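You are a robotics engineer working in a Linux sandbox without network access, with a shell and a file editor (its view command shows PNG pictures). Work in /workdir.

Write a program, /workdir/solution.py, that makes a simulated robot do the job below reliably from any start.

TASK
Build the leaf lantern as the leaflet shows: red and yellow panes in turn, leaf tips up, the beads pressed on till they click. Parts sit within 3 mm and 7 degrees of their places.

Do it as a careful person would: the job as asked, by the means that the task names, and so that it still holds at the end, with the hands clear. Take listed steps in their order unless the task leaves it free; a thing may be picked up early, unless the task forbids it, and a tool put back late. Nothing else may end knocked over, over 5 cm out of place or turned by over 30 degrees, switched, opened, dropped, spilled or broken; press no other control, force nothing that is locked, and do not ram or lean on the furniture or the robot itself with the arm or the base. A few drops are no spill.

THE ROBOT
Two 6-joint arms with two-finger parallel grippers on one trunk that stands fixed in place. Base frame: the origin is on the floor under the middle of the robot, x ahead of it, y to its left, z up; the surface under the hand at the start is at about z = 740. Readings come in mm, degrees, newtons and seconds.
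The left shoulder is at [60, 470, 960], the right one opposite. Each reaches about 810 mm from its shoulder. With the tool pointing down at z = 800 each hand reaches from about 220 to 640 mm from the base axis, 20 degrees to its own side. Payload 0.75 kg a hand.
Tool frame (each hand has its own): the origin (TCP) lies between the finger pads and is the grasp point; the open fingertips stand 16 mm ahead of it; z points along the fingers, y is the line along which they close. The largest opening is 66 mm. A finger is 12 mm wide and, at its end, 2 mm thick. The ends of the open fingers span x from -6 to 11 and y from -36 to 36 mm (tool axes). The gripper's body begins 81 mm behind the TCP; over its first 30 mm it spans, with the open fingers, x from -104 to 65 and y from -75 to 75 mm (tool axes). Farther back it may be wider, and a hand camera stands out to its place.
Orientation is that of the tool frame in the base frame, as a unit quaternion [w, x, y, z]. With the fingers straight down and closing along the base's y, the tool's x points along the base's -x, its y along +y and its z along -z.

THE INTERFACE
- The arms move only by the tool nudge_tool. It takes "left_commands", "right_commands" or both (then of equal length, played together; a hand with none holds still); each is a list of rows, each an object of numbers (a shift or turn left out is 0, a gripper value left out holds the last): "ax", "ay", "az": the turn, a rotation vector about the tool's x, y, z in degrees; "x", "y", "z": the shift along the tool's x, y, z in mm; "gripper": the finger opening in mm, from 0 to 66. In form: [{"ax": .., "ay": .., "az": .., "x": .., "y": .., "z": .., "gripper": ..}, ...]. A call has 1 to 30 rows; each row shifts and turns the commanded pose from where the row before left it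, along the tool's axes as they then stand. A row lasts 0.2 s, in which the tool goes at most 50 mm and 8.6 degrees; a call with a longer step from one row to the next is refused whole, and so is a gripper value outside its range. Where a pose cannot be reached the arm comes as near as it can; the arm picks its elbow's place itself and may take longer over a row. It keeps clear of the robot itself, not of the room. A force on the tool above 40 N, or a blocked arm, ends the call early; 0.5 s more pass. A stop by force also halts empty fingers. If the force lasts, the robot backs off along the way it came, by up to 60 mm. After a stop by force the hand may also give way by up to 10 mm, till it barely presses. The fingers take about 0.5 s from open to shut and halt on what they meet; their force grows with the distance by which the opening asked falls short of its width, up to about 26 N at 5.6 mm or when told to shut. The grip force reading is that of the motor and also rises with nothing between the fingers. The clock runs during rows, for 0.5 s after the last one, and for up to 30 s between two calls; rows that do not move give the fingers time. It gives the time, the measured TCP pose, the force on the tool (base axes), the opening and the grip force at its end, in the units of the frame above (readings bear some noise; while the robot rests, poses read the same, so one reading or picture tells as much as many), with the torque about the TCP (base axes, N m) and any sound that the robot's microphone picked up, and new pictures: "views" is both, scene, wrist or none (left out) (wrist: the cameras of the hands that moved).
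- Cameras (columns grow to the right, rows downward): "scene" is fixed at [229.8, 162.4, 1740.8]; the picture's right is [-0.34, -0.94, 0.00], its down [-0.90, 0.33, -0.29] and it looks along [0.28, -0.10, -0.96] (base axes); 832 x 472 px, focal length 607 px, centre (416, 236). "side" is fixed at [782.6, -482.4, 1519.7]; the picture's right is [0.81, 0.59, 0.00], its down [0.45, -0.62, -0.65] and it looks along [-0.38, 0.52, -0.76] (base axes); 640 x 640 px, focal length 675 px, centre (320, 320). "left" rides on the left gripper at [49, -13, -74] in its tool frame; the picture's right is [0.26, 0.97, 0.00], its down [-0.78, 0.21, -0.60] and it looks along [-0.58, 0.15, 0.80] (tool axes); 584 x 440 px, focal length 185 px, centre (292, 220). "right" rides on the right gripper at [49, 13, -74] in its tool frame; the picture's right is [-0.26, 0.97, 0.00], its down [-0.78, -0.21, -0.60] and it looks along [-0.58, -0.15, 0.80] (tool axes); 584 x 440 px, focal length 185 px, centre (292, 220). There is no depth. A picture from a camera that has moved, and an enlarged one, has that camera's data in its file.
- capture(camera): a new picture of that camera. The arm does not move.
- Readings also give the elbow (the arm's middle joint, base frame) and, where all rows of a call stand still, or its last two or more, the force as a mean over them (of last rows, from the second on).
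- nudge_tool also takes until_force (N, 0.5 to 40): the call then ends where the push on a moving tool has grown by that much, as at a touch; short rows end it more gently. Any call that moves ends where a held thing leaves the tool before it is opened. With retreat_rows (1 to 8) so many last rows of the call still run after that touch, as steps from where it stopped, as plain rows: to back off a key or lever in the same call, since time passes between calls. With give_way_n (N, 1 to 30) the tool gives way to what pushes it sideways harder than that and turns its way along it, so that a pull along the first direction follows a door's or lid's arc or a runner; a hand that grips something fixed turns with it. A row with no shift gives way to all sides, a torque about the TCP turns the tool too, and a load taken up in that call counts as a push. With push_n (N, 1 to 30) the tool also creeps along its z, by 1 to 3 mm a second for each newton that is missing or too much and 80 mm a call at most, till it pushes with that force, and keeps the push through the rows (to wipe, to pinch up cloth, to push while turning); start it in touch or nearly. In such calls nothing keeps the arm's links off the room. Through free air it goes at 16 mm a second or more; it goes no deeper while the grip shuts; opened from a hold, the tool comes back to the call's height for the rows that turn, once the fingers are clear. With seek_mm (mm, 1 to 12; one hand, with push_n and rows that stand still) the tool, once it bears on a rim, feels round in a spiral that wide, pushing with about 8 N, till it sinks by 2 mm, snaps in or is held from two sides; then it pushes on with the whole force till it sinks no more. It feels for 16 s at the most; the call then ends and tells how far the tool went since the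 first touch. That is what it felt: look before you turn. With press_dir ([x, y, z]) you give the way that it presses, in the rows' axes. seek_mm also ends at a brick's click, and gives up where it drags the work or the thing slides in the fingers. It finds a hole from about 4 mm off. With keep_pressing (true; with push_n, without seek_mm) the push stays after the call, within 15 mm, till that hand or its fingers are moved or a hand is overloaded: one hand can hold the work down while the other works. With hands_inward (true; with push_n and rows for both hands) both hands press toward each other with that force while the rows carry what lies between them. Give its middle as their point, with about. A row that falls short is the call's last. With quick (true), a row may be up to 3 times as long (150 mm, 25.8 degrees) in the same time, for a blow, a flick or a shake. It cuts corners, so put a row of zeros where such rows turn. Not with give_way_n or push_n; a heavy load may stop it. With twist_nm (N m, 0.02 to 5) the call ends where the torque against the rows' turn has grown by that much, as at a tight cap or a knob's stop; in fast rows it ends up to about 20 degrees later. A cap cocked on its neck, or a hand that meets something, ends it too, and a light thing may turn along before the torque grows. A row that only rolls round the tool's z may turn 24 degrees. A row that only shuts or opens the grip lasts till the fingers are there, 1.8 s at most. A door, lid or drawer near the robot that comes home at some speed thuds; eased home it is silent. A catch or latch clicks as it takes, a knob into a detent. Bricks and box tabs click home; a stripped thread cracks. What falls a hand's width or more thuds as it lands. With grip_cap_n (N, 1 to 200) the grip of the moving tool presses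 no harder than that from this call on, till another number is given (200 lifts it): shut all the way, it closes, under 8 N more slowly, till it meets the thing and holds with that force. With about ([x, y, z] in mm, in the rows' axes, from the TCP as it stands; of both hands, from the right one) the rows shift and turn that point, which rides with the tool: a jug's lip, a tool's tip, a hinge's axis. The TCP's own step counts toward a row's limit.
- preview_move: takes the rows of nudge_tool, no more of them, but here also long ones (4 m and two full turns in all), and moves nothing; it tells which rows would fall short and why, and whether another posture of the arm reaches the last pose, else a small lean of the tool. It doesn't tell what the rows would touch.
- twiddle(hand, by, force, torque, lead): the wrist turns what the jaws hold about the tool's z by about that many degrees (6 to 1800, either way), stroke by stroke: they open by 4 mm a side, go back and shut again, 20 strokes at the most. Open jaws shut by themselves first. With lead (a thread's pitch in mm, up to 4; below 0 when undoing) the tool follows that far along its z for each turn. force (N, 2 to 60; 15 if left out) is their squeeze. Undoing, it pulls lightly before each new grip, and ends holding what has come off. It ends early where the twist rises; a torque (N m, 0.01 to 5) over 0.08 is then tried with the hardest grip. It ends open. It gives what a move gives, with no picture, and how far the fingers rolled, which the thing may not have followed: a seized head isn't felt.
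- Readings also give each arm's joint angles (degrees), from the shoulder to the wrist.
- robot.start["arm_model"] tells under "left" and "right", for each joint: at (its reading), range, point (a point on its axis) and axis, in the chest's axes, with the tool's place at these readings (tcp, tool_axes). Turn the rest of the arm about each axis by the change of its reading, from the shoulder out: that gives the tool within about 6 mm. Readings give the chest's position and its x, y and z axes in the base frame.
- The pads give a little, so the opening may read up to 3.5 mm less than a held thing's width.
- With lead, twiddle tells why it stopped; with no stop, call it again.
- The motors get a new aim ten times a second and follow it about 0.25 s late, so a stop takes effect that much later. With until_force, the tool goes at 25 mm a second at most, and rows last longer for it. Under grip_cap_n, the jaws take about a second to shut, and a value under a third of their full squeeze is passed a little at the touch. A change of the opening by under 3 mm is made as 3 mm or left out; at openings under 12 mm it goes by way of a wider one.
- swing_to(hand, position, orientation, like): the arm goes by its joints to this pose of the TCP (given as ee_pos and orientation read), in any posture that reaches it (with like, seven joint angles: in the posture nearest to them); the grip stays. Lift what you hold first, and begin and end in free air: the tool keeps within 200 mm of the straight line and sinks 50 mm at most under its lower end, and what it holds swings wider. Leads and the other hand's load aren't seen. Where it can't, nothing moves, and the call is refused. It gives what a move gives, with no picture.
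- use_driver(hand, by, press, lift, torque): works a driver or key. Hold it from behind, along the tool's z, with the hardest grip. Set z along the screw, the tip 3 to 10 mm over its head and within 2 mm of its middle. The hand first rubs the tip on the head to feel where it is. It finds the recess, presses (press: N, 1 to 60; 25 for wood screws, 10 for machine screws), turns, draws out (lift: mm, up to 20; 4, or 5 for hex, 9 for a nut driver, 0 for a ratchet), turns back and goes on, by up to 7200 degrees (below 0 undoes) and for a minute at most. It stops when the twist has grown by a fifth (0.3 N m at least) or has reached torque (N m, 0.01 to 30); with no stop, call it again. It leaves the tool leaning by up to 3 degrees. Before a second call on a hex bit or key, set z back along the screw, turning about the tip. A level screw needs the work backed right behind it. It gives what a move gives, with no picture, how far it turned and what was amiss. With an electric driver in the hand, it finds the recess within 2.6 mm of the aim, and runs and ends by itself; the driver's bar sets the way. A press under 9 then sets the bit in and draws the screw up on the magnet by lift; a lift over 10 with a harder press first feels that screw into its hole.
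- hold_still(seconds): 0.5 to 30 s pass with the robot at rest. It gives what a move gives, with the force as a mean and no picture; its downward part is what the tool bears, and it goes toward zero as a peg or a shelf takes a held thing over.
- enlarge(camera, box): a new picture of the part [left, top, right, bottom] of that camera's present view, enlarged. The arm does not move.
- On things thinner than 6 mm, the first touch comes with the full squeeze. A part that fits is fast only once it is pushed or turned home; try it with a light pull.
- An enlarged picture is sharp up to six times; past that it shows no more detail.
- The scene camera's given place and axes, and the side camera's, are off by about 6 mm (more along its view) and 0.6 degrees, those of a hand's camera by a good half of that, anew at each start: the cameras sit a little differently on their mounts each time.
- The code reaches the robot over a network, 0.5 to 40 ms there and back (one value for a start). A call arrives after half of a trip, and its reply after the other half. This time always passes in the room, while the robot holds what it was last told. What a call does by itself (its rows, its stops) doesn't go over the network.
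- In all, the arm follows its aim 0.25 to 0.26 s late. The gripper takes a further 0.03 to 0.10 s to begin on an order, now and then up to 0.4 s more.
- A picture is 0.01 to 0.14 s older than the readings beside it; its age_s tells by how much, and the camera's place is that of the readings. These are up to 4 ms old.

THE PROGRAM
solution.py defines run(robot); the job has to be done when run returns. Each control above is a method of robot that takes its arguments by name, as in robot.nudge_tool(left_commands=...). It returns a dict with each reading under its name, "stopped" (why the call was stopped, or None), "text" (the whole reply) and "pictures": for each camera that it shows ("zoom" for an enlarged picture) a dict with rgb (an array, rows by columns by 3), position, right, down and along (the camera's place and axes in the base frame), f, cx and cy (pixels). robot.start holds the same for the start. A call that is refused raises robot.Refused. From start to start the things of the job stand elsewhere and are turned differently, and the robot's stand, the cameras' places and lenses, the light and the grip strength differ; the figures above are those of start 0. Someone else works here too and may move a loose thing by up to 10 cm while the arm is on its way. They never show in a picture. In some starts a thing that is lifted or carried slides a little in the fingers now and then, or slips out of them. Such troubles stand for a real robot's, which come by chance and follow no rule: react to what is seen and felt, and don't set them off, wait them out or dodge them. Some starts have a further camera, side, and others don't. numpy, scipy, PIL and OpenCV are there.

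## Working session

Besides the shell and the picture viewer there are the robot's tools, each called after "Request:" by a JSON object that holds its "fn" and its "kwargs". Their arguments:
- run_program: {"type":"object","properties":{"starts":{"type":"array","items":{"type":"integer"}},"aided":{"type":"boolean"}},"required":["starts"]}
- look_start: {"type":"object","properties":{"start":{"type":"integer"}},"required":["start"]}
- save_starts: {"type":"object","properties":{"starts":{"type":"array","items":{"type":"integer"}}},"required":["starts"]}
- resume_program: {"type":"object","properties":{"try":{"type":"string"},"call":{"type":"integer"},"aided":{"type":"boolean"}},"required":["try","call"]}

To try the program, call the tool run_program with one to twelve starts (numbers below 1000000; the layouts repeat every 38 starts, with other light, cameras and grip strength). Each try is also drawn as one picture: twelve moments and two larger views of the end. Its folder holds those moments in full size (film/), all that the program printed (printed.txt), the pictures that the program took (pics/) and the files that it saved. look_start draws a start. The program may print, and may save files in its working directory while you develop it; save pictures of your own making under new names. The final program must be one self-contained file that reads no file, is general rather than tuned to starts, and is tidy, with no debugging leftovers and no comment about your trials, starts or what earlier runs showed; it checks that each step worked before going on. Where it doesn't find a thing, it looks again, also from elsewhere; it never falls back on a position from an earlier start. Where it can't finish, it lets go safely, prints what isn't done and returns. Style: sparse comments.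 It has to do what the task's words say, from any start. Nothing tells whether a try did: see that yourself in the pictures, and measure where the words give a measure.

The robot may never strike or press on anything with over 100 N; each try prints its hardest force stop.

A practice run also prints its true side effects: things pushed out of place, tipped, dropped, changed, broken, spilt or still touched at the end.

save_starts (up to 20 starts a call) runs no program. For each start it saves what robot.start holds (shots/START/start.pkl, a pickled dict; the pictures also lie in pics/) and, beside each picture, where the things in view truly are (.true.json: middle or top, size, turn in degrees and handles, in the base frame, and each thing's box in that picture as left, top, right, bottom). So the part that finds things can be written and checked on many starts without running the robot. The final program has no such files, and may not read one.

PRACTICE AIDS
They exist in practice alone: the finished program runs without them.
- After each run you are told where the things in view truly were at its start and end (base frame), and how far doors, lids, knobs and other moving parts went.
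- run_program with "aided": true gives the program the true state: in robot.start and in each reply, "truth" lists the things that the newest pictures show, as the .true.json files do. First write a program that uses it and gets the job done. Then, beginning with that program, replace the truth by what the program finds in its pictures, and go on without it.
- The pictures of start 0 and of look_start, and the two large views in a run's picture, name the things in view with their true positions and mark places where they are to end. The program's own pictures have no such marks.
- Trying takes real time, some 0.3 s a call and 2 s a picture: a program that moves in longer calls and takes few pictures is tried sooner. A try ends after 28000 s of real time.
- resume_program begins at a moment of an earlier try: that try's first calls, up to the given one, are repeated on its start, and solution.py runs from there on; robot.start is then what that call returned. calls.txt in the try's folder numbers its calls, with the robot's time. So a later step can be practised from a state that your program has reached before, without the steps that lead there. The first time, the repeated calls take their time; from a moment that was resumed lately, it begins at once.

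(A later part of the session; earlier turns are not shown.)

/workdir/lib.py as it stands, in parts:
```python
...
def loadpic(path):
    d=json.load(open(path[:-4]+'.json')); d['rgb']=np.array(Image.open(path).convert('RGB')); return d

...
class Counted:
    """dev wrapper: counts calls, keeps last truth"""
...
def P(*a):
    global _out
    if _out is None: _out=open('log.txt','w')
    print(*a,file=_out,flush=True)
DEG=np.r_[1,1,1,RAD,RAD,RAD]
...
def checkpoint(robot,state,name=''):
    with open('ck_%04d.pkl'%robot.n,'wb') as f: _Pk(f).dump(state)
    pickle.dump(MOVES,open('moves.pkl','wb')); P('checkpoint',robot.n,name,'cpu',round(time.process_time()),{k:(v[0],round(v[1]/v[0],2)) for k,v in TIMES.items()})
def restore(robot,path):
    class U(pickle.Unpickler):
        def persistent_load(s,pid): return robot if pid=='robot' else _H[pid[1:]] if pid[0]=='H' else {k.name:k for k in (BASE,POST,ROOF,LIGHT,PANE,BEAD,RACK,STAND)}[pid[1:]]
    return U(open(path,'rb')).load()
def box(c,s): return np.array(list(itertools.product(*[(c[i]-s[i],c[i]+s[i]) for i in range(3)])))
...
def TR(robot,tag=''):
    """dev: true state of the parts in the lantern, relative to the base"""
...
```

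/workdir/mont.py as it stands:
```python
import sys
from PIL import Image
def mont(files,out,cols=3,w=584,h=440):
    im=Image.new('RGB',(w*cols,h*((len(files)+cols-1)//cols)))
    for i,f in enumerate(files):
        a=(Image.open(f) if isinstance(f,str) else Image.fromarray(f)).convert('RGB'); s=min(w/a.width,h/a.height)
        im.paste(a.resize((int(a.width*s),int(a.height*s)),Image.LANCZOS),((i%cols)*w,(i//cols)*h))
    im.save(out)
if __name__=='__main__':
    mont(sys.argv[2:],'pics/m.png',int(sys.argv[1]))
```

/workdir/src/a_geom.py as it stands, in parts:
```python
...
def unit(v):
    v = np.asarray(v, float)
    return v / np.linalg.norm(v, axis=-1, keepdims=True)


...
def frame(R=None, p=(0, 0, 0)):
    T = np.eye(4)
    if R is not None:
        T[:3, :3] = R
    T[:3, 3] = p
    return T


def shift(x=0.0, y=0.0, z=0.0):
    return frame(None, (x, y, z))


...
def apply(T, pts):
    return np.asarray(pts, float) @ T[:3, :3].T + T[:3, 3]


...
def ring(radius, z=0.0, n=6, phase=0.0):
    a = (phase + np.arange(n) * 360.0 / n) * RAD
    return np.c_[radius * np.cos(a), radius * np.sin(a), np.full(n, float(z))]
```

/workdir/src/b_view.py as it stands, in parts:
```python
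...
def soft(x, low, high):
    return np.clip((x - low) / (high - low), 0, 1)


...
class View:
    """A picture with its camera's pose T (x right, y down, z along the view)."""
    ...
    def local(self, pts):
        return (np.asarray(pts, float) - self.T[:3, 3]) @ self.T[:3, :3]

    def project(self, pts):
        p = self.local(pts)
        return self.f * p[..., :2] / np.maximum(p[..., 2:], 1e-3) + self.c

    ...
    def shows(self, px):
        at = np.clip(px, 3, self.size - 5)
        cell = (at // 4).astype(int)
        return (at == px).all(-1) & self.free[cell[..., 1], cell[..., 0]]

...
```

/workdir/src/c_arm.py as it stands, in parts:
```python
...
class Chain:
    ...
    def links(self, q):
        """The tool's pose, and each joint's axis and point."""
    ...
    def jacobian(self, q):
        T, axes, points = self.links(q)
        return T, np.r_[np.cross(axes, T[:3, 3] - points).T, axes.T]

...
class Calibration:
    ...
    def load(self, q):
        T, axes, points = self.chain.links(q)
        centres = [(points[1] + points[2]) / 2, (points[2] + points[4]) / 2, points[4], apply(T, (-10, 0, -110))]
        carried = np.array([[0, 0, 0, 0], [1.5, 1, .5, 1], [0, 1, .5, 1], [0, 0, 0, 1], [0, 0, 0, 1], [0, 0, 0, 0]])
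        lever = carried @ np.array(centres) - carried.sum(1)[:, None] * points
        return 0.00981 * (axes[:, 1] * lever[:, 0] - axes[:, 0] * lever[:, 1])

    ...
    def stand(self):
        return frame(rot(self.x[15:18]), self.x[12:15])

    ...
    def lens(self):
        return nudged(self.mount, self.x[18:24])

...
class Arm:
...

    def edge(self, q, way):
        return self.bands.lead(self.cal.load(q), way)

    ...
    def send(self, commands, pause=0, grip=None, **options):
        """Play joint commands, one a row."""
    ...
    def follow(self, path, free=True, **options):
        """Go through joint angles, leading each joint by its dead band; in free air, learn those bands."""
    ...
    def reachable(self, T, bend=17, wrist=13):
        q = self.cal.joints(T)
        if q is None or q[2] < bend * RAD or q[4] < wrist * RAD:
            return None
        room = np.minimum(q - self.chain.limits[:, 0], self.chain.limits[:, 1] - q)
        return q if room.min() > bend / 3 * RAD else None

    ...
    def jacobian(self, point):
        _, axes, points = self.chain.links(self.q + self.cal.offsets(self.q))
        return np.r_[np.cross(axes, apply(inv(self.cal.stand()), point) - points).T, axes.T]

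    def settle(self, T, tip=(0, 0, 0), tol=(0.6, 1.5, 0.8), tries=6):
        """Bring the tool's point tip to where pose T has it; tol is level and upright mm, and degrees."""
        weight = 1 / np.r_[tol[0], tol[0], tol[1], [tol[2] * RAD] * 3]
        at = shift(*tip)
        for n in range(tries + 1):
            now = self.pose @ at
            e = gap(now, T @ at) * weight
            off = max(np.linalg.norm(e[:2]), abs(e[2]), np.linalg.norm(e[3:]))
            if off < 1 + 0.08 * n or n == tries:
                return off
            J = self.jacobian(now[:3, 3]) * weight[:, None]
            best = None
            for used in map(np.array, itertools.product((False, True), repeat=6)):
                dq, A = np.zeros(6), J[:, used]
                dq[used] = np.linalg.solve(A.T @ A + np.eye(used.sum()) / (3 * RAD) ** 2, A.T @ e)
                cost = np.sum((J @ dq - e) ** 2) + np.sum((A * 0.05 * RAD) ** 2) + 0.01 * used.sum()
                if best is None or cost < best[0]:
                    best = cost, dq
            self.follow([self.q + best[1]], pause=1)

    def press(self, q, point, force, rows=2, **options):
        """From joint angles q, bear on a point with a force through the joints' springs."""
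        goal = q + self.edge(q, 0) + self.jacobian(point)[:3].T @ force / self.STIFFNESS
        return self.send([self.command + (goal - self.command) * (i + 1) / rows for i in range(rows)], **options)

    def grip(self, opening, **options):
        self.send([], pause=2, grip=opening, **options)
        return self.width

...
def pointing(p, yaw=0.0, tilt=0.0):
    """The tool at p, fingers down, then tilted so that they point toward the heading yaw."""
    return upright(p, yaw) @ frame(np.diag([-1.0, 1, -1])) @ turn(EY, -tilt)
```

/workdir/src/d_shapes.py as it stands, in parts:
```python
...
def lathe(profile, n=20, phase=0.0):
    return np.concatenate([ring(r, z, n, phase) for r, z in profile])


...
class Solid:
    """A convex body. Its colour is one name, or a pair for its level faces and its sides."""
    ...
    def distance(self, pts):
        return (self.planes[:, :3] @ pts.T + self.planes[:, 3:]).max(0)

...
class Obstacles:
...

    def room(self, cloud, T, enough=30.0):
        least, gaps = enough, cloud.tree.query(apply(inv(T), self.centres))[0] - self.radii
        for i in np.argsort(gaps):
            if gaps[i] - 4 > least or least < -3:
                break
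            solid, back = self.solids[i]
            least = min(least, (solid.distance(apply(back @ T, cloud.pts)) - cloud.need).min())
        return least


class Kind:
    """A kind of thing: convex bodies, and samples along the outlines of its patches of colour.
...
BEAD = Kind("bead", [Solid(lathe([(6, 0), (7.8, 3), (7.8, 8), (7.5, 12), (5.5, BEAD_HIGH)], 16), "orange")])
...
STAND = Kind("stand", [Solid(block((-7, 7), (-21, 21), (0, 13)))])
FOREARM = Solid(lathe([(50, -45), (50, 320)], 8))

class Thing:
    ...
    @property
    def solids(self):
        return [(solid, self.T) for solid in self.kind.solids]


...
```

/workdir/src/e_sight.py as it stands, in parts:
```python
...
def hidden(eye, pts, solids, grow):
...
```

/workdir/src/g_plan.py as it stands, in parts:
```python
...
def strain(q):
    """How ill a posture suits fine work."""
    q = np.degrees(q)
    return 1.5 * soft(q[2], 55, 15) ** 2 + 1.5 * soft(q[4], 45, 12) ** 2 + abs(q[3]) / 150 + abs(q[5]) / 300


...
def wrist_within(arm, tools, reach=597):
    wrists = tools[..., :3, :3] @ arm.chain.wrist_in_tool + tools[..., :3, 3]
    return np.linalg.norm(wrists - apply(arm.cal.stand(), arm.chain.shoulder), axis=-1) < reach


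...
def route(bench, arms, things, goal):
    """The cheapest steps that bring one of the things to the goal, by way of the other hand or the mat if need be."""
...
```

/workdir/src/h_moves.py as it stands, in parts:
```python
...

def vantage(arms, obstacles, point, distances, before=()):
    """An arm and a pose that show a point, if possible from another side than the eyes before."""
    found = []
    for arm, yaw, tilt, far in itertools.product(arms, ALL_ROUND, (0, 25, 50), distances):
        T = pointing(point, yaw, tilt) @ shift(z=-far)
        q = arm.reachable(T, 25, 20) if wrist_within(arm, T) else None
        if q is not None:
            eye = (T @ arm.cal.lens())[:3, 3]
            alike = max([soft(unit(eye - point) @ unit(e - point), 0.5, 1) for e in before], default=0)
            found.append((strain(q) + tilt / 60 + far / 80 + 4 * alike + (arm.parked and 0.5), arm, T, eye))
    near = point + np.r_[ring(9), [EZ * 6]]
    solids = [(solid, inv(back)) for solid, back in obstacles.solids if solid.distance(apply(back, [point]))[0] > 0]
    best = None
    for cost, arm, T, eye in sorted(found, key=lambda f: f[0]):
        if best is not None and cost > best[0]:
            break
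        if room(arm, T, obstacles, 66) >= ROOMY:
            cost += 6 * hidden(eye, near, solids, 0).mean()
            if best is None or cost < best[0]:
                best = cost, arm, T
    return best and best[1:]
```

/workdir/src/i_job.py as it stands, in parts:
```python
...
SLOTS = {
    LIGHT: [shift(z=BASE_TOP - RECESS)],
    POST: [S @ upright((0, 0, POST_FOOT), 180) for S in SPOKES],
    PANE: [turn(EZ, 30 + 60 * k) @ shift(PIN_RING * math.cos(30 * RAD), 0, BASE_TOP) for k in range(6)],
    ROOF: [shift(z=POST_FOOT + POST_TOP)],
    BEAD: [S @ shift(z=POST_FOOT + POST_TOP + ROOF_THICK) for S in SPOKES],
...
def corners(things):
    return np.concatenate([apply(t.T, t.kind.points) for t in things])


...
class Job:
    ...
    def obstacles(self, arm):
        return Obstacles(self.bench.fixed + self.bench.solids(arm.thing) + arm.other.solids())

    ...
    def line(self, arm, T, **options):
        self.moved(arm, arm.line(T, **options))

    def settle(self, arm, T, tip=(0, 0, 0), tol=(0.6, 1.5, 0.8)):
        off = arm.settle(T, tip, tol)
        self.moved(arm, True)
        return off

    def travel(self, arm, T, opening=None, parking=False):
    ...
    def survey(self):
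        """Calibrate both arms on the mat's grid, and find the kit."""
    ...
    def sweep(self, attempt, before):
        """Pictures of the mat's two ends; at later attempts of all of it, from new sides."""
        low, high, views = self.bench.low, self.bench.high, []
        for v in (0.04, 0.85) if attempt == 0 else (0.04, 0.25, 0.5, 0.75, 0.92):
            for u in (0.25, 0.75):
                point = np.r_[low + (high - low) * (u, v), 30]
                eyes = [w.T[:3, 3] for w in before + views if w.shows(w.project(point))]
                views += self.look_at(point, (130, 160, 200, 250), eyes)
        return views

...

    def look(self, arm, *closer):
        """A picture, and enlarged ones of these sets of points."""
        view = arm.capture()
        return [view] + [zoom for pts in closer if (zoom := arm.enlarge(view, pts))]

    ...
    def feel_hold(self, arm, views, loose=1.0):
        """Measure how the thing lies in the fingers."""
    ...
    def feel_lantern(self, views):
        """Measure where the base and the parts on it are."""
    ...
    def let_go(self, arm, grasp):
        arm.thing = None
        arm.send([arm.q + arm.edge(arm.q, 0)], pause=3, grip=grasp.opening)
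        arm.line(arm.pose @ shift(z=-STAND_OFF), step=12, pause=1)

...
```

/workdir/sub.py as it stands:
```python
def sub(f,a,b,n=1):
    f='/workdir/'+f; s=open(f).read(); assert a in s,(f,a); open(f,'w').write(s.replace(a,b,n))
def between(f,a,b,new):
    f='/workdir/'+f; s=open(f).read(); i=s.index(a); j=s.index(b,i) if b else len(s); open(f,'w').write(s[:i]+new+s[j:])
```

```bash
cd /workdir; python3 - <<'E'
from sub import *
between('src/h_moves.py','def vantage(',None,'''def vantage(arms, obstacles, pts, distances, dislike):
    """An arm and a pose that show these points; dislike gives a cost for each direction from them to the eye."""
    found, point = [], pts.mean(0)
    for arm, yaw, (tilt, ahead), far in itertools.product(arms, range(0, 360, 20), SIGHTS, distances):
        T = pointing(point, yaw, tilt) @ shift(far * math.sin(ahead * RAD), 0, -far * math.cos(ahead * RAD))
        q = arm.reachable(T, 25, 20) if wrist_within(arm, T) else None
        if q is not None:
            eye = (T @ arm.cal.lens())[:3, 3]
            found.append((strain(q) + tilt / 60 + far / 80 + 0.5 * arm.parked + dislike(unit(eye - point)), arm, T, q, eye))
    solids = [(solid, inv(back)) for solid, back in obstacles.solids if solid.distance(apply(back, [point]))[0] > 0]
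    best = None
    for cost, arm, T, q, eye in sorted(found, key=lambda f: f[0]):
        if best is not None and cost > best[0]:
            break
        cost += 6 * hidden(eye, pts, solids, 0).mean()
        if best is None or cost < best[0]:
            if room(arm, T, obstacles, 66) >= ROOMY and obstacles.room(FOREARM.cloud, arm.forearm(q), 11) > 10:
                best = cost, arm, T
    return best and best[1:]


def unlike(sights, elevation=55):
    """A dislike of views like earlier ones, and of those much steeper or flatter than this."""
    def cost(sight):
        alike = max([soft(sight @ other, 0.4, 1) for other in sights], default=0)
        return 4 * alike + abs(math.degrees(math.asin(sight[2])) - elevation) / 25
    return cost
''')
sub('src/h_moves.py','def room(','''SIGHTS = [(0, 0), (0, 30), (0, 55), (25, 0), (20, 40), (35, 35)]


def room(''')
sub('src/d_shapes.py','FOREARM = Solid(lathe([(50, -45), (50, 320)], 8))','FOREARM = Kind("forearm", [Solid(lathe([(50, -45), (50, 320)], 8))])')
between('src/c_arm.py','    def solids(self):','    def edge(','''    def forearm(self, q):
        wrist, elbow = apply(self.cal.stand(), self.chain.links(q)[2][[4, 2]])
        along = unit(elbow - wrist)
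        across = unit(np.cross(along, EZ))
        return frame(np.c_[across, np.cross(along, across), along], wrist)

    def solids(self, q=None):
        q = self.q if q is None else q
        return self.hand.solids(self.cal.tool(q), self.width) + [(FOREARM.solids[0], self.forearm(q))]

''')
between('src/c_arm.py','    def press(','    def grip(','''    def press(self, q, point, force, rows=3):
        """With the joints at q, bear on a point with a force through their springs."""
        bend = self.jacobian(point)[:3].T @ force / self.STIFFNESS
        goal = q + bend + self.edge(q, np.clip(bend / (0.5 * RAD), -1, 1))
        return self.send([self.command + (goal - self.command) * (i + 1) / rows for i in range(rows)], pause=2)

''')
sub('src/c_arm.py','''            self.follow([self.q + best[1]], pause=1)
''','''            before = self.q
            self.follow([before + best[1] * boost], pause=1)
            boost = min(boost + 0.7, 3) if np.linalg.norm(J @ (self.q - before)) < 0.3 * off else 1
''')
sub('src/c_arm.py',"        at = shift(*tip)\n","        at, boost = shift(*tip), 1\n")
between('src/i_job.py','                eyes = [w.T','    def look(self','''                seen = [unit(w.T[:3, 3] - point) for w in before + views if w.shows(w.project(point))]
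                views += self.look_at(point + ring(9), (130, 160, 200, 250), unlike(seen, 65))
        return views

    def look_at(self, pts, distances, dislike, *closer):
        free = [arm for arm in self.arms if not arm.thing]
        busy = [s for arm in self.arms if arm.thing for s in arm.solids()]
        found = vantage(free, Obstacles(self.bench.fixed + self.bench.solids() + busy), pts, distances, dislike)
        if not found:
            return []
        self.travel(*found, 66)
        return self.look(found[0], *closer)

''')
E
cat > solution.py <<'E'
import sys; sys.path.insert(0,'/workdir')
from lib import *
import traceback
def pack(v): return dict(rgb=cv2.imencode('.png',v.rgb)[1],**{k:x for k,x in v.__dict__.items() if k not in('rgb','smooth')})
def run(robot):
  try:
    if robot.start['t']>1:
        robot=Counted(robot,562); job=restore(robot,'/workdir/runs/018_start9/ck_0562.pkl')
        for k in (2,5):
            loose=[t for t in job.bench.all(BEAD) if t.slot is None]
            thing,steps,cost=route(job.bench,job.arms,loose,job.base.T@SLOTS[BEAD][k])
            P(k,thing.T[:3,3],cost,[(s.verb,s.arm.side,round(math.degrees(math.asin(-(s.T@s.grasp.pose)[2,0])))) for s in steps])
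            for verb,*d in steps[:-1]: getattr(job,verb)(thing,*d[:3])
            _,arm,grasp,pose,_=steps[-1]; place=inv(job.base.T)@pose
            tool=lambda h: shift(z=h)@job.base.T@place@inv(arm.hold)
            err=lambda: gap(job.base.T@place,arm.pose@arm.hold)/DEG
            def measure():
                views=job.look(arm,apply(thing.T,box((0,0,0),(14,14,16)))); job.feel_hold(arm,views); job.feel_lantern(views); TR(robot); P('seen',err(),arm.force)
            job.travel(arm,tool(17)); measure(); job.settle(arm,tool(10),arm.hold[:3,3]); measure(); job.settle(arm,tool(9),arm.hold[:3,3]); P(err())
            job.line(arm,tool(1),step=4,free=False); measure(); checkpoint(robot,job)
            q=arm.reachable(tool(0),3,3)
            for F in (4,8,12,16,20,24,28):
                arm.heard=''; ok=arm.press(q,thing.middle,-EZ*F); P('F',F,ok,err(),arm.force,arm.width)
                if F in (12,20,28) or 'click' in arm.heard: measure()
                if 'click' in arm.heard: break
            arm.press(arm.q,thing.middle,0*EZ); P('relaxed',err(),arm.force); measure()
            thing.T=job.base.T@place; job.let_go(arm,grasp); thing.slot=k; job.look(arm,corners([thing])); TR(robot); checkpoint(robot,job)
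    else:
        robot=Counted(robot); job=Job(robot); job.survey(); checkpoint(robot,job); out=[]
        for b in job.bench.all(BEAD):
            seen=[]; V=[]
            for n in range(3):
                views=job.look_at(b.middle+ring(6),(70,100,140,190),unlike(seen,48),apply(b.T,box((0,0,8),(16,16,14))))
                if views: seen.append(unit(views[0].T[:3,3]-b.middle)); V.append(pack(views[-1])); P(b.middle,seen[-1],views[0].locked,[ (x['centre'],x['tilt']) for x in robot.last_truth if 'bead' in x['name']])
            out.append((b.T,V)); pickle.dump(out,open('beads.pkl','wb'))
  except Exception: P(traceback.format_exc())
E
```

```text
(no output)
```

Request:
{"fn": "resume_program", "kwargs": {"try": "runs/018_start9", "call": 562, "aided": true}}

```text
start 9: the program ran to its end; ended at 608 s after 34 calls; force stops 0; side effects: lantern roof is still touched; lantern bead3 is still touched; picture: runs/020_start9/film.png
truly, at the start (base frame, mm): lantern base middle [432.0, 40.0, 763.0], turned -90.0 degrees; electric tea light middle [282.0, 116.0, 768.0], turned 119.0 degrees; grooved post middle [442.0, 320.0, 809.0], turned -90.0 degrees; grooved post middle [442.0, 265.0, 809.0], turned -90.0 degrees; grooved post middle [442.0, 210.0, 809.0], turned -90.0 degrees; grooved post middle [522.0, 320.0, 809.0], turned -90.0 degrees; grooved post middle [522.0, 265.0, 809.0], turned -90.0 degrees; grooved post middle [522.0, 210.0, 809.0], turned -90.0 degrees; red leaf pane middle [413.0, -105.0, 793.0], turned -90.0 degrees; yellow leaf pane middle [518.0, -105.0, 793.0], turned -90.0 degrees; red leaf pane middle [413.0, -190.0, 793.0], turned -90.0 degrees; yellow leaf pane middle [518.0, -190.0, 793.0], turned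 -90.0 degrees; red leaf pane middle [413.0, -275.0, 793.0], turned -90.0 degrees; yellow leaf pane middle [518.0, -275.0, 793.0], turned -90.0 degrees; lantern roof middle [327.0, 260.0, 764.0], turned -90.0 degrees; wooden bead middle [457.0, -169.0, 757.0], turned -44.0 degrees
truly, at the end (base frame, mm): lantern base middle [432.0, 40.0, 764.0], turned -91.0 degrees; electric tea light middle [431.0, 41.0, 791.0], turned 133.0 degrees; grooved post middle [430.0, 106.0, 824.0], turned -151.0 degrees; grooved post middle [376.0, 76.0, 824.0], turned -91.0 degrees; grooved post middle [484.0, 74.0, 824.0], turned -91.0 degrees; grooved post middle [483.0, 12.0, 825.0], turned -151.0 degrees; grooved post middle [375.0, 13.0, 824.0], turned -150.0 degrees; grooved post middle [429.0, -18.0, 825.0], turned -91.0 degrees; red leaf pane middle [456.0, -4.0, 822.0], turned -151.0 degrees; yellow leaf pane middle [404.0, 91.0, 822.0], turned -151.0 degrees; red leaf pane middle [376.0, 44.0, 823.0], turned -91.0 degrees; yellow leaf pane middle [402.0, -2.0, 824.0], turned -31.0 degrees; red leaf pane middle [457.0, 90.0, 824.0], turned 149.0 degrees; yellow leaf pane middle [483.0, 43.0, 823.0], turned -91.0 degrees; lantern roof middle [426.0, 48.0, 888.0], turned -91.0 degrees; wooden bead middle [457.0, -169.0, 757.0], turned -44.0 degrees
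```

Request:
{"fn": "run_program", "kwargs": {"starts": [7,11,16], "aided": true}}

```text
start 7: the program ran to its end; ended at 237 s after 102 calls; force stops 0; side effects: none; picture: runs/021_start7/film.png
truly, at the start (base frame, mm): lantern base middle [482.0, 90.0, 763.0], turned -90.0 degrees; electric tea light middle [341.0, 177.0, 768.0], turned -138.0 degrees; grooved post middle [492.0, 370.0, 809.0], turned -90.0 degrees; grooved post middle [492.0, 315.0, 809.0], turned -90.0 degrees; grooved post middle [492.0, 260.0, 809.0], turned -90.0 degrees; grooved post middle [572.0, 370.0, 809.0], turned -90.0 degrees; grooved post middle [572.0, 315.0, 809.0], turned -90.0 degrees; grooved post middle [572.0, 260.0, 809.0], turned -90.0 degrees; red leaf pane middle [463.0, -55.0, 793.0], turned -90.0 degrees; yellow leaf pane middle [568.0, -55.0, 793.0], turned -90.0 degrees; red leaf pane middle [463.0, -140.0, 793.0], turned -90.0 degrees; yellow leaf pane middle [568.0, -140.0, 793.0], turned -90.0 degrees; red leaf pane middle [463.0, -225.0, 793.0], turned -90.0 degrees; yellow leaf pane middle [568.0, -225.0, 793.0], turned -90.0 degrees; lantern roof middle [330.0, 343.0, 764.0], turned -89.0 degrees; wooden bead middle [323.0, -315.0, 748.0], turned 18.0 degrees
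truly, at the end (base frame, mm): lantern base middle [482.0, 90.0, 763.0], turned -90.0 degrees; electric tea light middle [341.0, 177.0, 768.0], turned -138.0 degrees; grooved post middle [492.0, 370.0, 809.0], turned -90.0 degrees; grooved post middle [492.0, 315.0, 809.0], turned -90.0 degrees; grooved post middle [492.0, 260.0, 809.0], turned -90.0 degrees; grooved post middle [572.0, 370.0, 809.0], turned -90.0 degrees; grooved post middle [572.0, 315.0, 809.0], turned -90.0 degrees; grooved post middle [572.0, 260.0, 809.0], turned -90.0 degrees; red leaf pane middle [463.0, -55.0, 793.0], turned -90.0 degrees; yellow leaf pane middle [568.0, -55.0, 793.0], turned -90.0 degrees; red leaf pane middle [463.0, -140.0, 793.0], turned -90.0 degrees; yellow leaf pane middle [568.0, -140.0, 793.0], turned -90.0 degrees; red leaf pane middle [463.0, -225.0, 793.0], turned -90.0 degrees; yellow leaf pane middle [568.0, -225.0, 793.0], turned -90.0 degrees; lantern roof middle [330.0, 343.0, 764.0], turned -89.0 degrees; wooden bead middle [323.0, -315.0, 748.0], turned 18.0 degrees

start 11: the program ran to its end; ended at 220 s after 94 calls; force stops 0; side effects: none; picture: runs/021_start11/film.png
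truly, at the start (base frame, mm): lantern base middle [482.0, 90.0, 763.0], turned -90.0 degrees; electric tea light middle [313.0, 61.0, 768.0], turned -109.0 degrees; grooved post middle [492.0, 370.0, 809.0], turned -90.0 degrees; grooved post middle [492.0, 315.0, 809.0], turned -90.0 degrees; grooved post middle [492.0, 260.0, 809.0], turned -90.0 degrees; grooved post middle [572.0, 370.0, 809.0], turned -90.0 degrees; grooved post middle [572.0, 315.0, 809.0], turned -90.0 degrees; grooved post middle [572.0, 260.0, 809.0], turned -90.0 degrees; red leaf pane middle [463.0, -55.0, 793.0], turned -90.0 degrees; yellow leaf pane middle [568.0, -55.0, 793.0], turned -90.0 degrees; red leaf pane middle [463.0, -140.0, 793.0], turned -90.0 degrees; yellow leaf pane middle [568.0, -140.0, 793.0], turned -90.0 degrees; red leaf pane middle [463.0, -225.0, 793.0], turned -90.0 degrees; yellow leaf pane middle [568.0, -225.0, 793.0], turned -90.0 degrees; lantern roof middle [337.0, 263.0, 764.0], turned 177.0 degrees; wooden bead middle [259.0, -150.0, 748.0], turned -15.0 degrees
truly, at the end (base frame, mm): lantern base middle [482.0, 90.0, 763.0], turned -90.0 degrees; electric tea light middle [313.0, 61.0, 768.0], turned -109.0 degrees; grooved post middle [492.0, 370.0, 809.0], turned -90.0 degrees; grooved post middle [492.0, 315.0, 809.0], turned -90.0 degrees; grooved post middle [492.0, 260.0, 809.0], turned -90.0 degrees; grooved post middle [572.0, 370.0, 809.0], turned -90.0 degrees; grooved post middle [572.0, 315.0, 809.0], turned -90.0 degrees; grooved post middle [572.0, 260.0, 809.0], turned -90.0 degrees; red leaf pane middle [463.0, -55.0, 793.0], turned -90.0 degrees; yellow leaf pane middle [568.0, -55.0, 793.0], turned -90.0 degrees; red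 leaf pane middle [463.0, -140.0, 793.0], turned -90.0 degrees; yellow leaf pane middle [568.0, -140.0, 793.0], turned -90.0 degrees; red leaf pane middle [463.0, -225.0, 793.0], turned -90.0 degrees; yellow leaf pane middle [568.0, -225.0, 793.0], turned -90.0 degrees; lantern roof middle [337.0, 263.0, 764.0], turned 177.0 degrees; wooden bead middle [259.0, -150.0, 748.0], turned -15.0 degrees

start 16: the program ran to its end; ended at 220 s after 91 calls; force stops 0; side effects: none; picture: runs/021_start16/film.png
truly, at the start (base frame, mm): lantern base middle [532.0, 40.0, 763.0], turned -90.0 degrees; electric tea light middle [547.0, 163.0, 768.0], turned -98.0 degrees; grooved post middle [542.0, 320.0, 809.0], turned -90.0 degrees; grooved post middle [542.0, 265.0, 809.0], turned -90.0 degrees; grooved post middle [542.0, 210.0, 809.0], turned -90.0 degrees; grooved post middle [622.0, 320.0, 809.0], turned -90.0 degrees; grooved post middle [622.0, 265.0, 809.0], turned -90.0 degrees; grooved post middle [622.0, 210.0, 809.0], turned -90.0 degrees; red leaf pane middle [513.0, -105.0, 793.0], turned -90.0 degrees; yellow leaf pane middle [618.0, -105.0, 793.0], turned -90.0 degrees; red leaf pane middle [513.0, -190.0, 793.0], turned -90.0 degrees; yellow leaf pane middle [618.0, -190.0, 793.0], turned -90.0 degrees; red leaf pane middle [513.0, -275.0, 793.0], turned -90.0 degrees; yellow leaf pane middle [618.0, -275.0, 793.0], turned -90.0 degrees; lantern roof middle [427.0, 260.0, 764.0], turned -90.0 degrees; wooden bead middle [349.0, -144.0, 757.0], turned 58.0 degrees
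truly, at the end (base frame, mm): lantern base middle [532.0, 40.0, 763.0], turned -90.0 degrees; electric tea light middle [547.0, 163.0, 768.0], turned -98.0 degrees; grooved post middle [542.0, 320.0, 809.0], turned -90.0 degrees; grooved post middle [542.0, 265.0, 809.0], turned -90.0 degrees; grooved post middle [542.0, 210.0, 809.0], turned -90.0 degrees; grooved post middle [622.0, 320.0, 809.0], turned -90.0 degrees; grooved post middle [622.0, 265.0, 809.0], turned -90.0 degrees; grooved post middle [622.0, 210.0, 809.0], turned -90.0 degrees; red leaf pane middle [513.0, -105.0, 793.0], turned -90.0 degrees; yellow leaf pane middle [618.0, -105.0, 793.0], turned -90.0 degrees; red leaf pane middle [513.0, -190.0, 793.0], turned -90.0 degrees; yellow leaf pane middle [618.0, -190.0, 793.0], turned -90.0 degrees; red leaf pane middle [513.0, -275.0, 793.0], turned -90.0 degrees; yellow leaf pane middle [618.0, -275.0, 793.0], turned -90.0 degrees; lantern roof middle [427.0, 260.0, 764.0], turned -90.0 degrees; wooden bead middle [349.0, -144.0, 757.0], turned 58.0 degrees
```

```bash
cd /workdir; grep -v -e '^    #' runs/020_start9/log.txt | cut -c1-330 | sed 's/  */ /g'; cat > t11.py <<'E'
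from lib import *
import mont
def loadbeads(run):
    out=[]
    for T,V in pickle.load(open(run+'/beads.pkl','rb')):
        W=[]
        for d in V:
            v=View.__new__(View); v.__dict__.update(d); v.rgb=cv2.imdecode(d['rgb'],1); v.smooth=cv2.GaussianBlur(v.rgb,(0,0),0.7); W.append(v)
        out.append((T,W))
    return out
if __name__=='__main__':
    ims=[]
    for s in (7,11,16):
        for T,W in loadbeads('runs/021_start%d'%s):
            print(s,T[:3,3],len(W))
            for v in (W+W)[:3]:
                c=v.project(apply(T,(0,0,8))); r=13*v.f/v.local(T[:3,3])[2]
                ims.append(cv2.resize(cv2.getRectSubPix(v.rgb,(int(2*r),int(2*r)),tuple(c)),(160,160),interpolation=cv2.INTER_AREA))
    mont.mont(ims,'pics/m.png',9,160,160)
E
python3 t11.py
```

```text
2 [ 298.12 -102.55 0. ] 2.0755750706837515 [('take', 'left', 20), ('fit', 'left', 20)]
 locate bead [ 0.12 -0.16 0.02 0. -0.08 1.15] 0.61 74 True
 locate bead [ 0.03 -0.07 0.03 0.01 -0.03 -0.4 ] 0.55 68 True
 grip left 14.2 0.9 [ 0.19 0.82 -0.35 -0.37 0.49 -0.14]
 hold bead [-0.19 0.04 -0.2 -0. -0.02 -0. ] 0.25 0.25 20 [0.52 0.97 0.65 1.92 0.9 0.97]
 hold bead [ 0.04 0.01 -0.03 -0. 0.05 0. ] 0.99 0.99 21 [0.5 0.57 0.6 1.72 1.12 0.97]
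 lantern [ 0.05 0.53 -0.13 -0.01 -0.02 0.34] 0.74 371 True
 T base 432,40/-91/0 | pa@0 r54 z29 t0 | pa@119 r54 z29 t0 | pa@179 r54 z29 t0 | pa@240 r53 z29 t0 | pa@300 r53 z29 t0 | pa@59 r55 z29 t0 | po@149 r62 z16 t0 | po@209 r62 z16 t0 | po@269 r62 z16 t0 | po@30 r62 z16 t0 | po@330 r62 z16 t0 | po@89 r62 z16 t0 | ro@0 r0 z119 t0
seen [-1.46 0.64 16.29 0.3 0.2 -0.36] [ 0.5 -1.6 1.1]
 hold bead [ 0.02 -0.03 -0.02 0.01 0.01 0. ] 1.0 1.0 20 [0.51 0.57 0.6 1.72 1.13 0.97]
 lantern [ 0.65 -0.35 0.02 -0. -0. 0.11] 0.7 339 True
 T base 432,40/-91/0 | pa@0 r54 z29 t0 | pa@119 r54 z29 t0 | pa@179 r54 z29 t0 | pa@240 r53 z29 t0 | pa@300 r53 z29 t0 | pa@59 r55 z29 t0 | po@149 r62 z16 t0 | po@209 r62 z16 t0 | po@269 r62 z16 t0 | po@30 r62 z16 t0 | po@330 r62 z16 t0 | po@89 r62 z16 t0 | ro@0 r0 z119 t0
seen [-0.55 -0.9 10.22 -0.03 0.2 0.12] [-3.1 3.9 -0.7]
[ 0.14 -0.18 9.73 -0.02 0.12 -0.01]
 hold bead [0. 0. 0. 0. 0. 0.] 0.0 0.0 0 [0.73 1.08 1.2 1.78 1.17 0.97]
 lantern [ 0.58 0.42 0.07 -0.01 0. -0.17] 0.68 294 True
 T base 432,40/-91/0 | pa@0 r54 z29 t0 | pa@118 r55 z29 t1 | pa@179 r54 z29 t0 | pa@240 r53 z29 t0 | pa@300 r53 z29 t0 | pa@59 r55 z29 t0 | po@149 r63 z16 t1 | po@209 r62 z16 t0 | po@269 r61 z16 t0 | po@30 r62 z16 t0 | po@330 r61 z16 t0 | po@89 r63 z16 t0 | ro@90 r1 z119 t0
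seen [-0.21 -0.75 1.21 -0.1 -0.13 0.81] [ 1.9 -1.4 1.5]
checkpoint 587 cpu 4 {'nud': (13, 1.43), 'cap': (6, 0.51), 'enl': (6, 0.47)}
 !! None heard: snap
F 4 True [-0.81 0.63 -0.44 0.24 -0.53 -0.81] [ 2.49 -3.69 13.54] 14.2
F 8 True [-2.44 1.95 -2.32 0.43 -0.25 -0.92] [ 2.89 -3.45 17.16] 14.5
F 12 True [-3.18 4.31 -2.8 0.9 0.02 -0.84] [ 2.42 -2.81 21.9 ] 14.2
 hold bead [0. 0. 0. 0. 0. 0.] 0.0 0.0 0 [0.71 1.09 1.2 1.81 1.13 0.97]
 lantern [ 0.37 0.41 0.01 -0. -0. -0.57] 0.48 255 True
 T base 432,40/-91/0 | pa@119 r57 z29 t3 | pa@177 r55 z29 t3 | pa@2 r52 z29 t2 | pa@236 r52 z29 t3 | pa@298 r51 z29 t3 | pa@62 r55 z29 t2 | po@148 r65 z15 t4 | po@207 r63 z16 t3 | po@267 r59 z16 t3 | po@32 r62 z16 t3 | po@330 r59 z16 t3 | po@91 r65 z16 t3 | ro@124 r7 z117 t3
seen [-3.11 1.3 -0.49 0.94 -0.06 0.72] [ 2.42 -2.81 21.9 ]
F 16 True [-3.87 2.64 -0.86 1. 0.19 0.43] [ 2.95 -3.6 26.59] 14.2
F 20 True [-4.28 3.91 -1.27 1.34 0.2 0.76] [ 2.52 -3.02 31.81] 14.2
 hold bead [-1.55 0.16 -1.38 -0.03 -0.29 0.01] 0.65 0.65 17 [0.57 0.64 0.62 1.78 1.12 0.97]
 lantern [-0.48 0.11 -0.02 -0. -0. -0.01] 0.19 310 True
Traceback (most recent call last):
 File "solution.py", line 24, in run
 if F in (12,20,28) or 'click' in arm.heard: measure()
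 ~~~~~~~^^
 File "solution.py", line 18, in measure
 views=job.look(arm,apply(thing.T,box((0,0,0),(14,14,16)))); job.feel_hold(arm,views); job.feel_lantern(views); TR(robot); P('seen',err(),arm.force)
 ~~~~~~~~~~~~~~~~^^^^^^^
 File "/workdir/src/i_job.py", line 182, in feel_lantern
 raise Lost(self.base, "is not where it was")
lib.Lost: the base is not where it was

7 [ 311.05 -305.2    -9.  ] 3
7 [ 311.81 -216.99    0.  ] 3
7 [343.1  -75.57   0.  ] 3
7 [299.08 -79.41   0.  ] 3
7 [ 410.29 -166.51    0.  ] 3
7 [ 398.14 -283.42   -9.  ] 3
11 [ 329.08 -221.11    0.  ] 3
11 [ 484.56 -249.59    0.  ] 3
11 [324.96 -59.55   0.  ] 3
11 [281.98 -93.59   0.  ] 3
11 [ 479.25 -197.86    0.  ] 3
16 [ 294.1 -210.8   -9. ] 3
16 [ 336.75 -133.35   -0.  ] 3
16 [ 559.25 -287.76    0.  ] 3
16 [ 458.18 -197.64    0.  ] 3
16 [ 463.51 -267.93    0.  ] 3
```

View /workdir/pics/m.png

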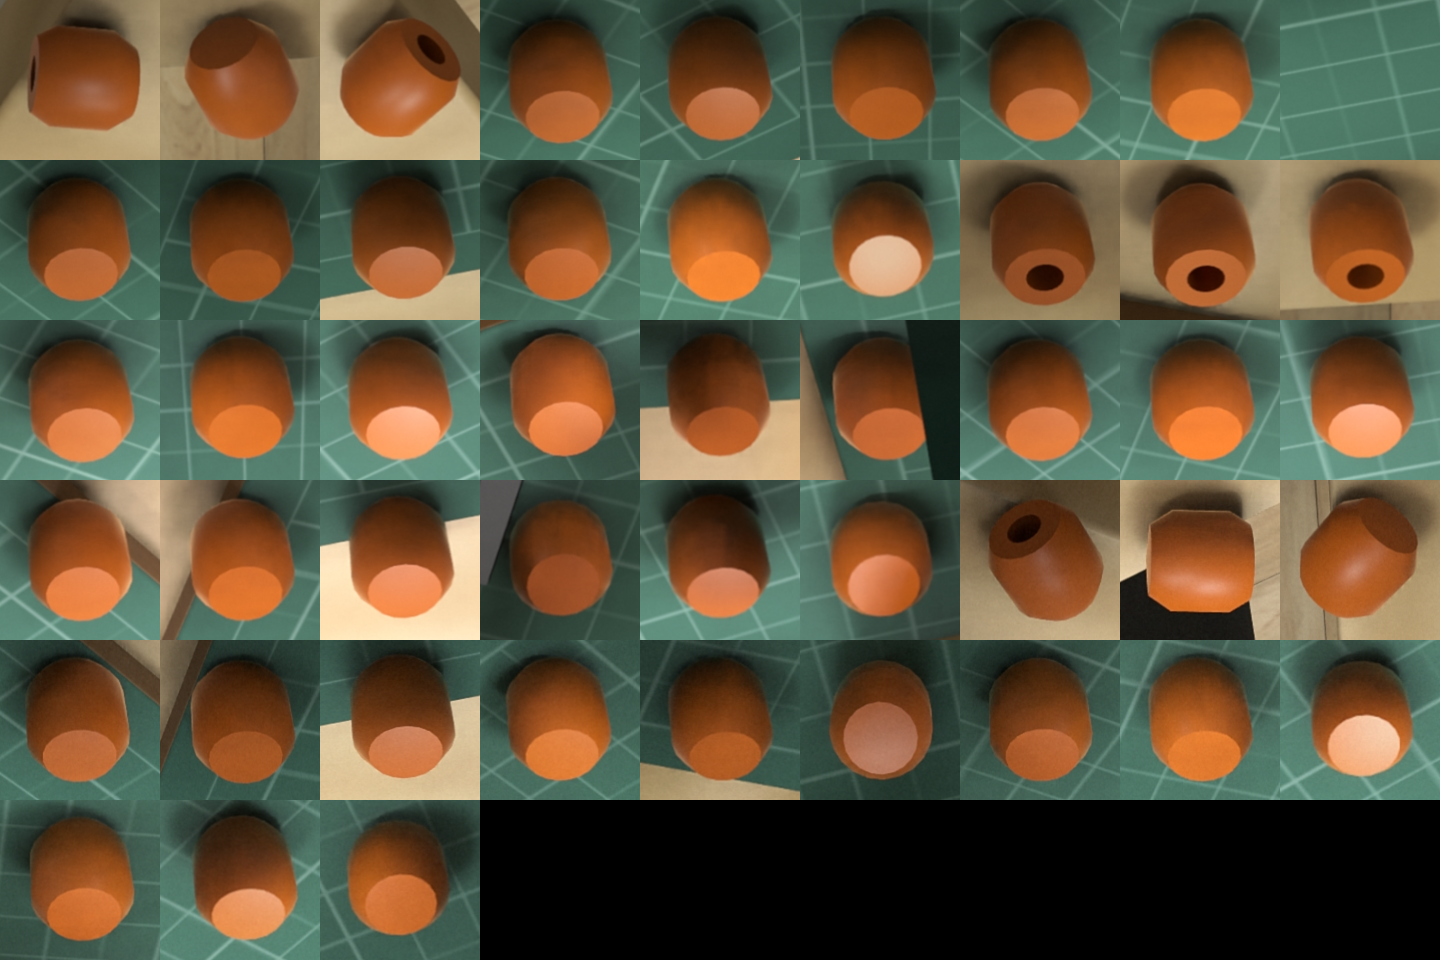

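```bash
cd /workdir; grep -v cand runs/021_start7/log.txt | sed 's/  */ /g' | cut -c1-150 | sed -n 1,14p; grep 'cand bead' runs/021_start1[16]/log.txt | sed 's/  */ /g' | cut -c10-; d=runs/020_start9/show; python3 mont.py 3 $d/002*.jpg $d/003*.jpg $d/004*.jpg $d/007*.jpg $d/008*.jpg $d/011*.jpg
```

```text
checkpoint 39 cpu 13 {'swi': (2, 0.42), 'nud': (21, 2.04), 'cap': (16, 0.58)}
[ 311.05 -305.2 -1.1 ] [-0.57 -0.38 0.73] False [([323.0, -315.0, 748.0], 90)]
[ 311.05 -305.2 -1.1 ] [-0.03 0.69 0.72] True [([323.0, -315.0, 748.0], 90)]
[ 311.05 -305.2 -1.1 ] [ 0.62 -0.31 0.72] True [([323.0, -315.0, 748.0], 90)]
[ 311.81 -216.99 7.9 ] [-0.59 -0.37 0.72] True [([323.0, -315.0, 748.0], 90)]
[ 311.81 -216.99 7.9 ] [ 0.62 -0.31 0.72] True [([323.0, -315.0, 748.0], 90)]
[ 311.81 -216.99 7.9 ] [-0.03 0.69 0.72] True [([323.0, -315.0, 748.0], 90)]
[343.1 -75.57 7.9 ] [-0.41 -0.55 0.73] True [([323.0, -315.0, 748.0], 90)]
[343.1 -75.57 7.9 ] [-0.26 0.63 0.73] True [([323.0, -315.0, 748.0], 90)]
[343.1 -75.57 7.9 ] [ 0.69 -0.08 0.72] True [([323.0, -315.0, 748.0], 90)]
[299.08 -79.41 7.9 ] [-0.42 -0.54 0.73] True [([323.0, -315.0, 748.0], 90)]
[299.08 -79.41 7.9 ] [-0.27 0.64 0.72] True [([323.0, -315.0, 748.0], 90)]
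[299.08 -79.41 7.9 ] [ 0.69 -0.08 0.72] True [([323.0, -315.0, 748.0], 90)]
[ 410.29 -166.51 7.9 ] [-0.59 -0.37 0.72] True [([323.0, -315.0, 748.0], 90)]
start11/log.txt: cand bead 330.0 -222.0 0.68 [ 329.08 -221.11 0. ] 0 0.73 211
start11/log.txt: cand bead 486.0 -250.0 0.67 [ 484.56 -249.59 0. ] 0 0.72 88
start11/log.txt: cand bead 324.0 -60.0 0.65 [324.96 -59.55 0. ] 0 0.78 210
start11/log.txt: cand bead 282.0 -92.0 0.64 [281.98 -93.59 0. ] 0 0.83 209
start11/log.txt: cand bead 482.0 -198.0 0.55 [ 479.25 -197.86 0. ] 0 0.61 121
start11/log.txt: cand bead 248.0 -140.0 0.53 [ 247. -139.52 -9. ] 0 0.82 202
start16/log.txt: cand bead 293.0 -209.0 0.72 [ 294.1 -210.8 -9. ] 0 0.8 187
start16/log.txt: cand bead 361.0 -309.0 0.72 [ 362.69 -314.21 -9. ] 0 0.52 174
start16/log.txt: cand bead 337.0 -133.0 0.7 [ 336.75 -133.35 -0. ] 0 0.8 204
start16/log.txt: cand bead 559.0 -287.0 0.7 [ 559.25 -287.76 0. ] 0 0.82 103
start16/log.txt: cand bead 459.0 -197.0 0.69 [ 458.18 -197.64 0. ] 0 0.82 172
start16/log.txt: cand bead 463.0 -267.0 0.69 [ 463.51 -267.93 0. ] 0 0.91 174
```

View /workdir/pics/m.png

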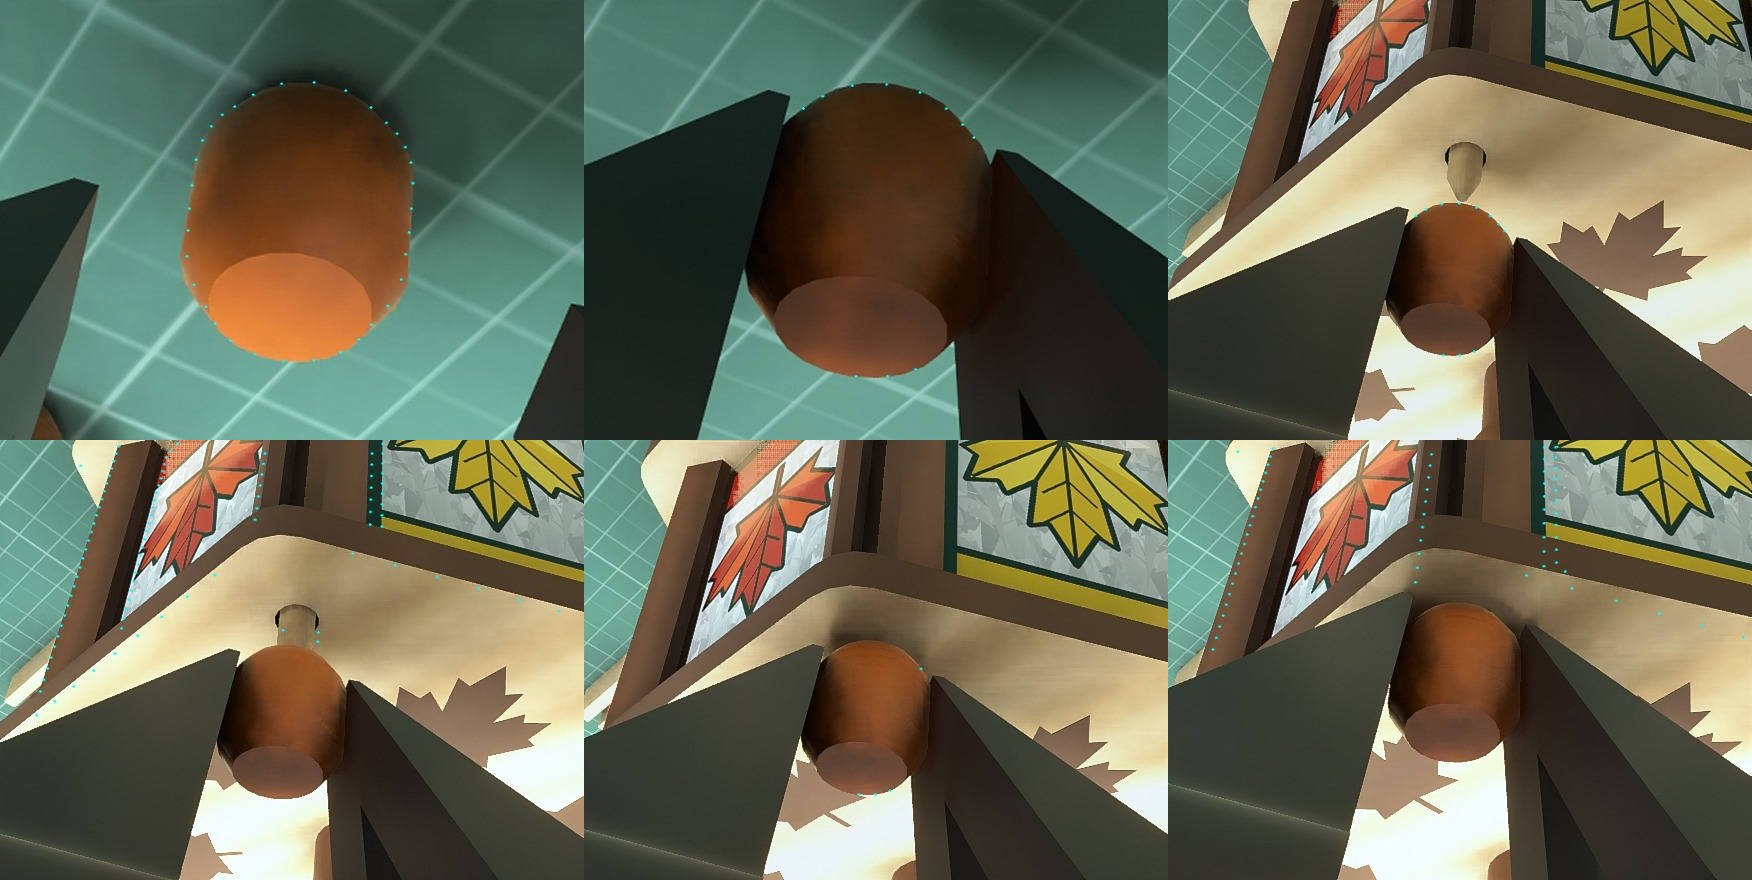

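```bash
cd /workdir; tail -12 runs/021_start11/log.txt | cut -c1-150; ls runs/021_start16/pics | head -40 | tr '\n' ' '; python3 - <<'E'
from lib import *
import mont,glob
class R: start=None
ims=[]
for s,p in ((16,(362,-314,-1)),(11,(247,-139,-1))):
    job=restore(None,sorted(glob.glob('runs/021_start%d/ck_*'%s))[0]); print(s,job.bench.low,job.bench.high,job.arms[1].cal.x[12:15])
    P0=np.array(p)-job.arms[1].cal.x[12:15]
    c=[]
    for f in sorted(glob.glob('runs/021_start%d/pics/*right.png'%s))[:14]:
        v=View(loadpic(f)); px=v.project(P0)
        if v.local(P0)[2]>0 and (px>60).all() and (px<v.size-60).all(): c.append((np.linalg.norm(v.T[:3,3]-P0),cv2.resize(cv2.getRectSubPix(v.rgb,(160,120),tuple(px)),(480,360),interpolation=cv2.INTER_CUBIC)))
    ims+=[x[1] for x in sorted(c,key=lambda x:x[0])[:3]]
mont.mont(ims,'pics/m.png',3,480,360)
E
```

```text
  File "solution.py", line 33, in run
    views=job.look_at(b.middle+ring(6),(70,100,140,190),unlike(seen,48),apply(b.T,box((0,0,8),(16,16,14))))
  File "/workdir/src/i_job.py", line 127, in look_at
    self.travel(*found, 66)
    ~~~~~~~~~~~^^^^^^^^^^^^
  File "/workdir/src/i_job.py", line 65, in travel
    self.moved(arm, arm.follow(path, grip=opening, pause=1))
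    ~~~~~~~~~~^^^^^^^^^^^^^^^^^^^^^^^^^^^^^^^^^^^^^^^^^^^^^^
  File "/workdir/src/i_job.py", line 46, in moved
    raise Trouble("the %s arm was stopped" % arm.side)
lib.Trouble: the right arm was stopped

000_left.json 000_left.png 000_right.json 000_right.png 000_scene.json 000_scene.png 000_side.json 000_side.png 006_left.json 006_left.png 008_left.json 008_left.png 011_left.json 011_left.png 013_left.json 013_left.png 016_left.json 016_left.png 018_left.json 018_left.png 022_right.json 022_right.png 025_right.json 025_right.png 028_right.json 028_right.png 030_right.json 030_right.png 033_right.json 033_right.png 035_right.json 035_right.png 038_right.json 038_right.png 042_right.json 042_right.png 046_left.json 046_left.png 050_left.json 050_left.png 16 [ 333. -307.] [657. 407.] [  -9.1     7.67 -746.5 ]
11 [ 282. -256.] [609. 458.] [ -12.67    7.63 -744.14]
```

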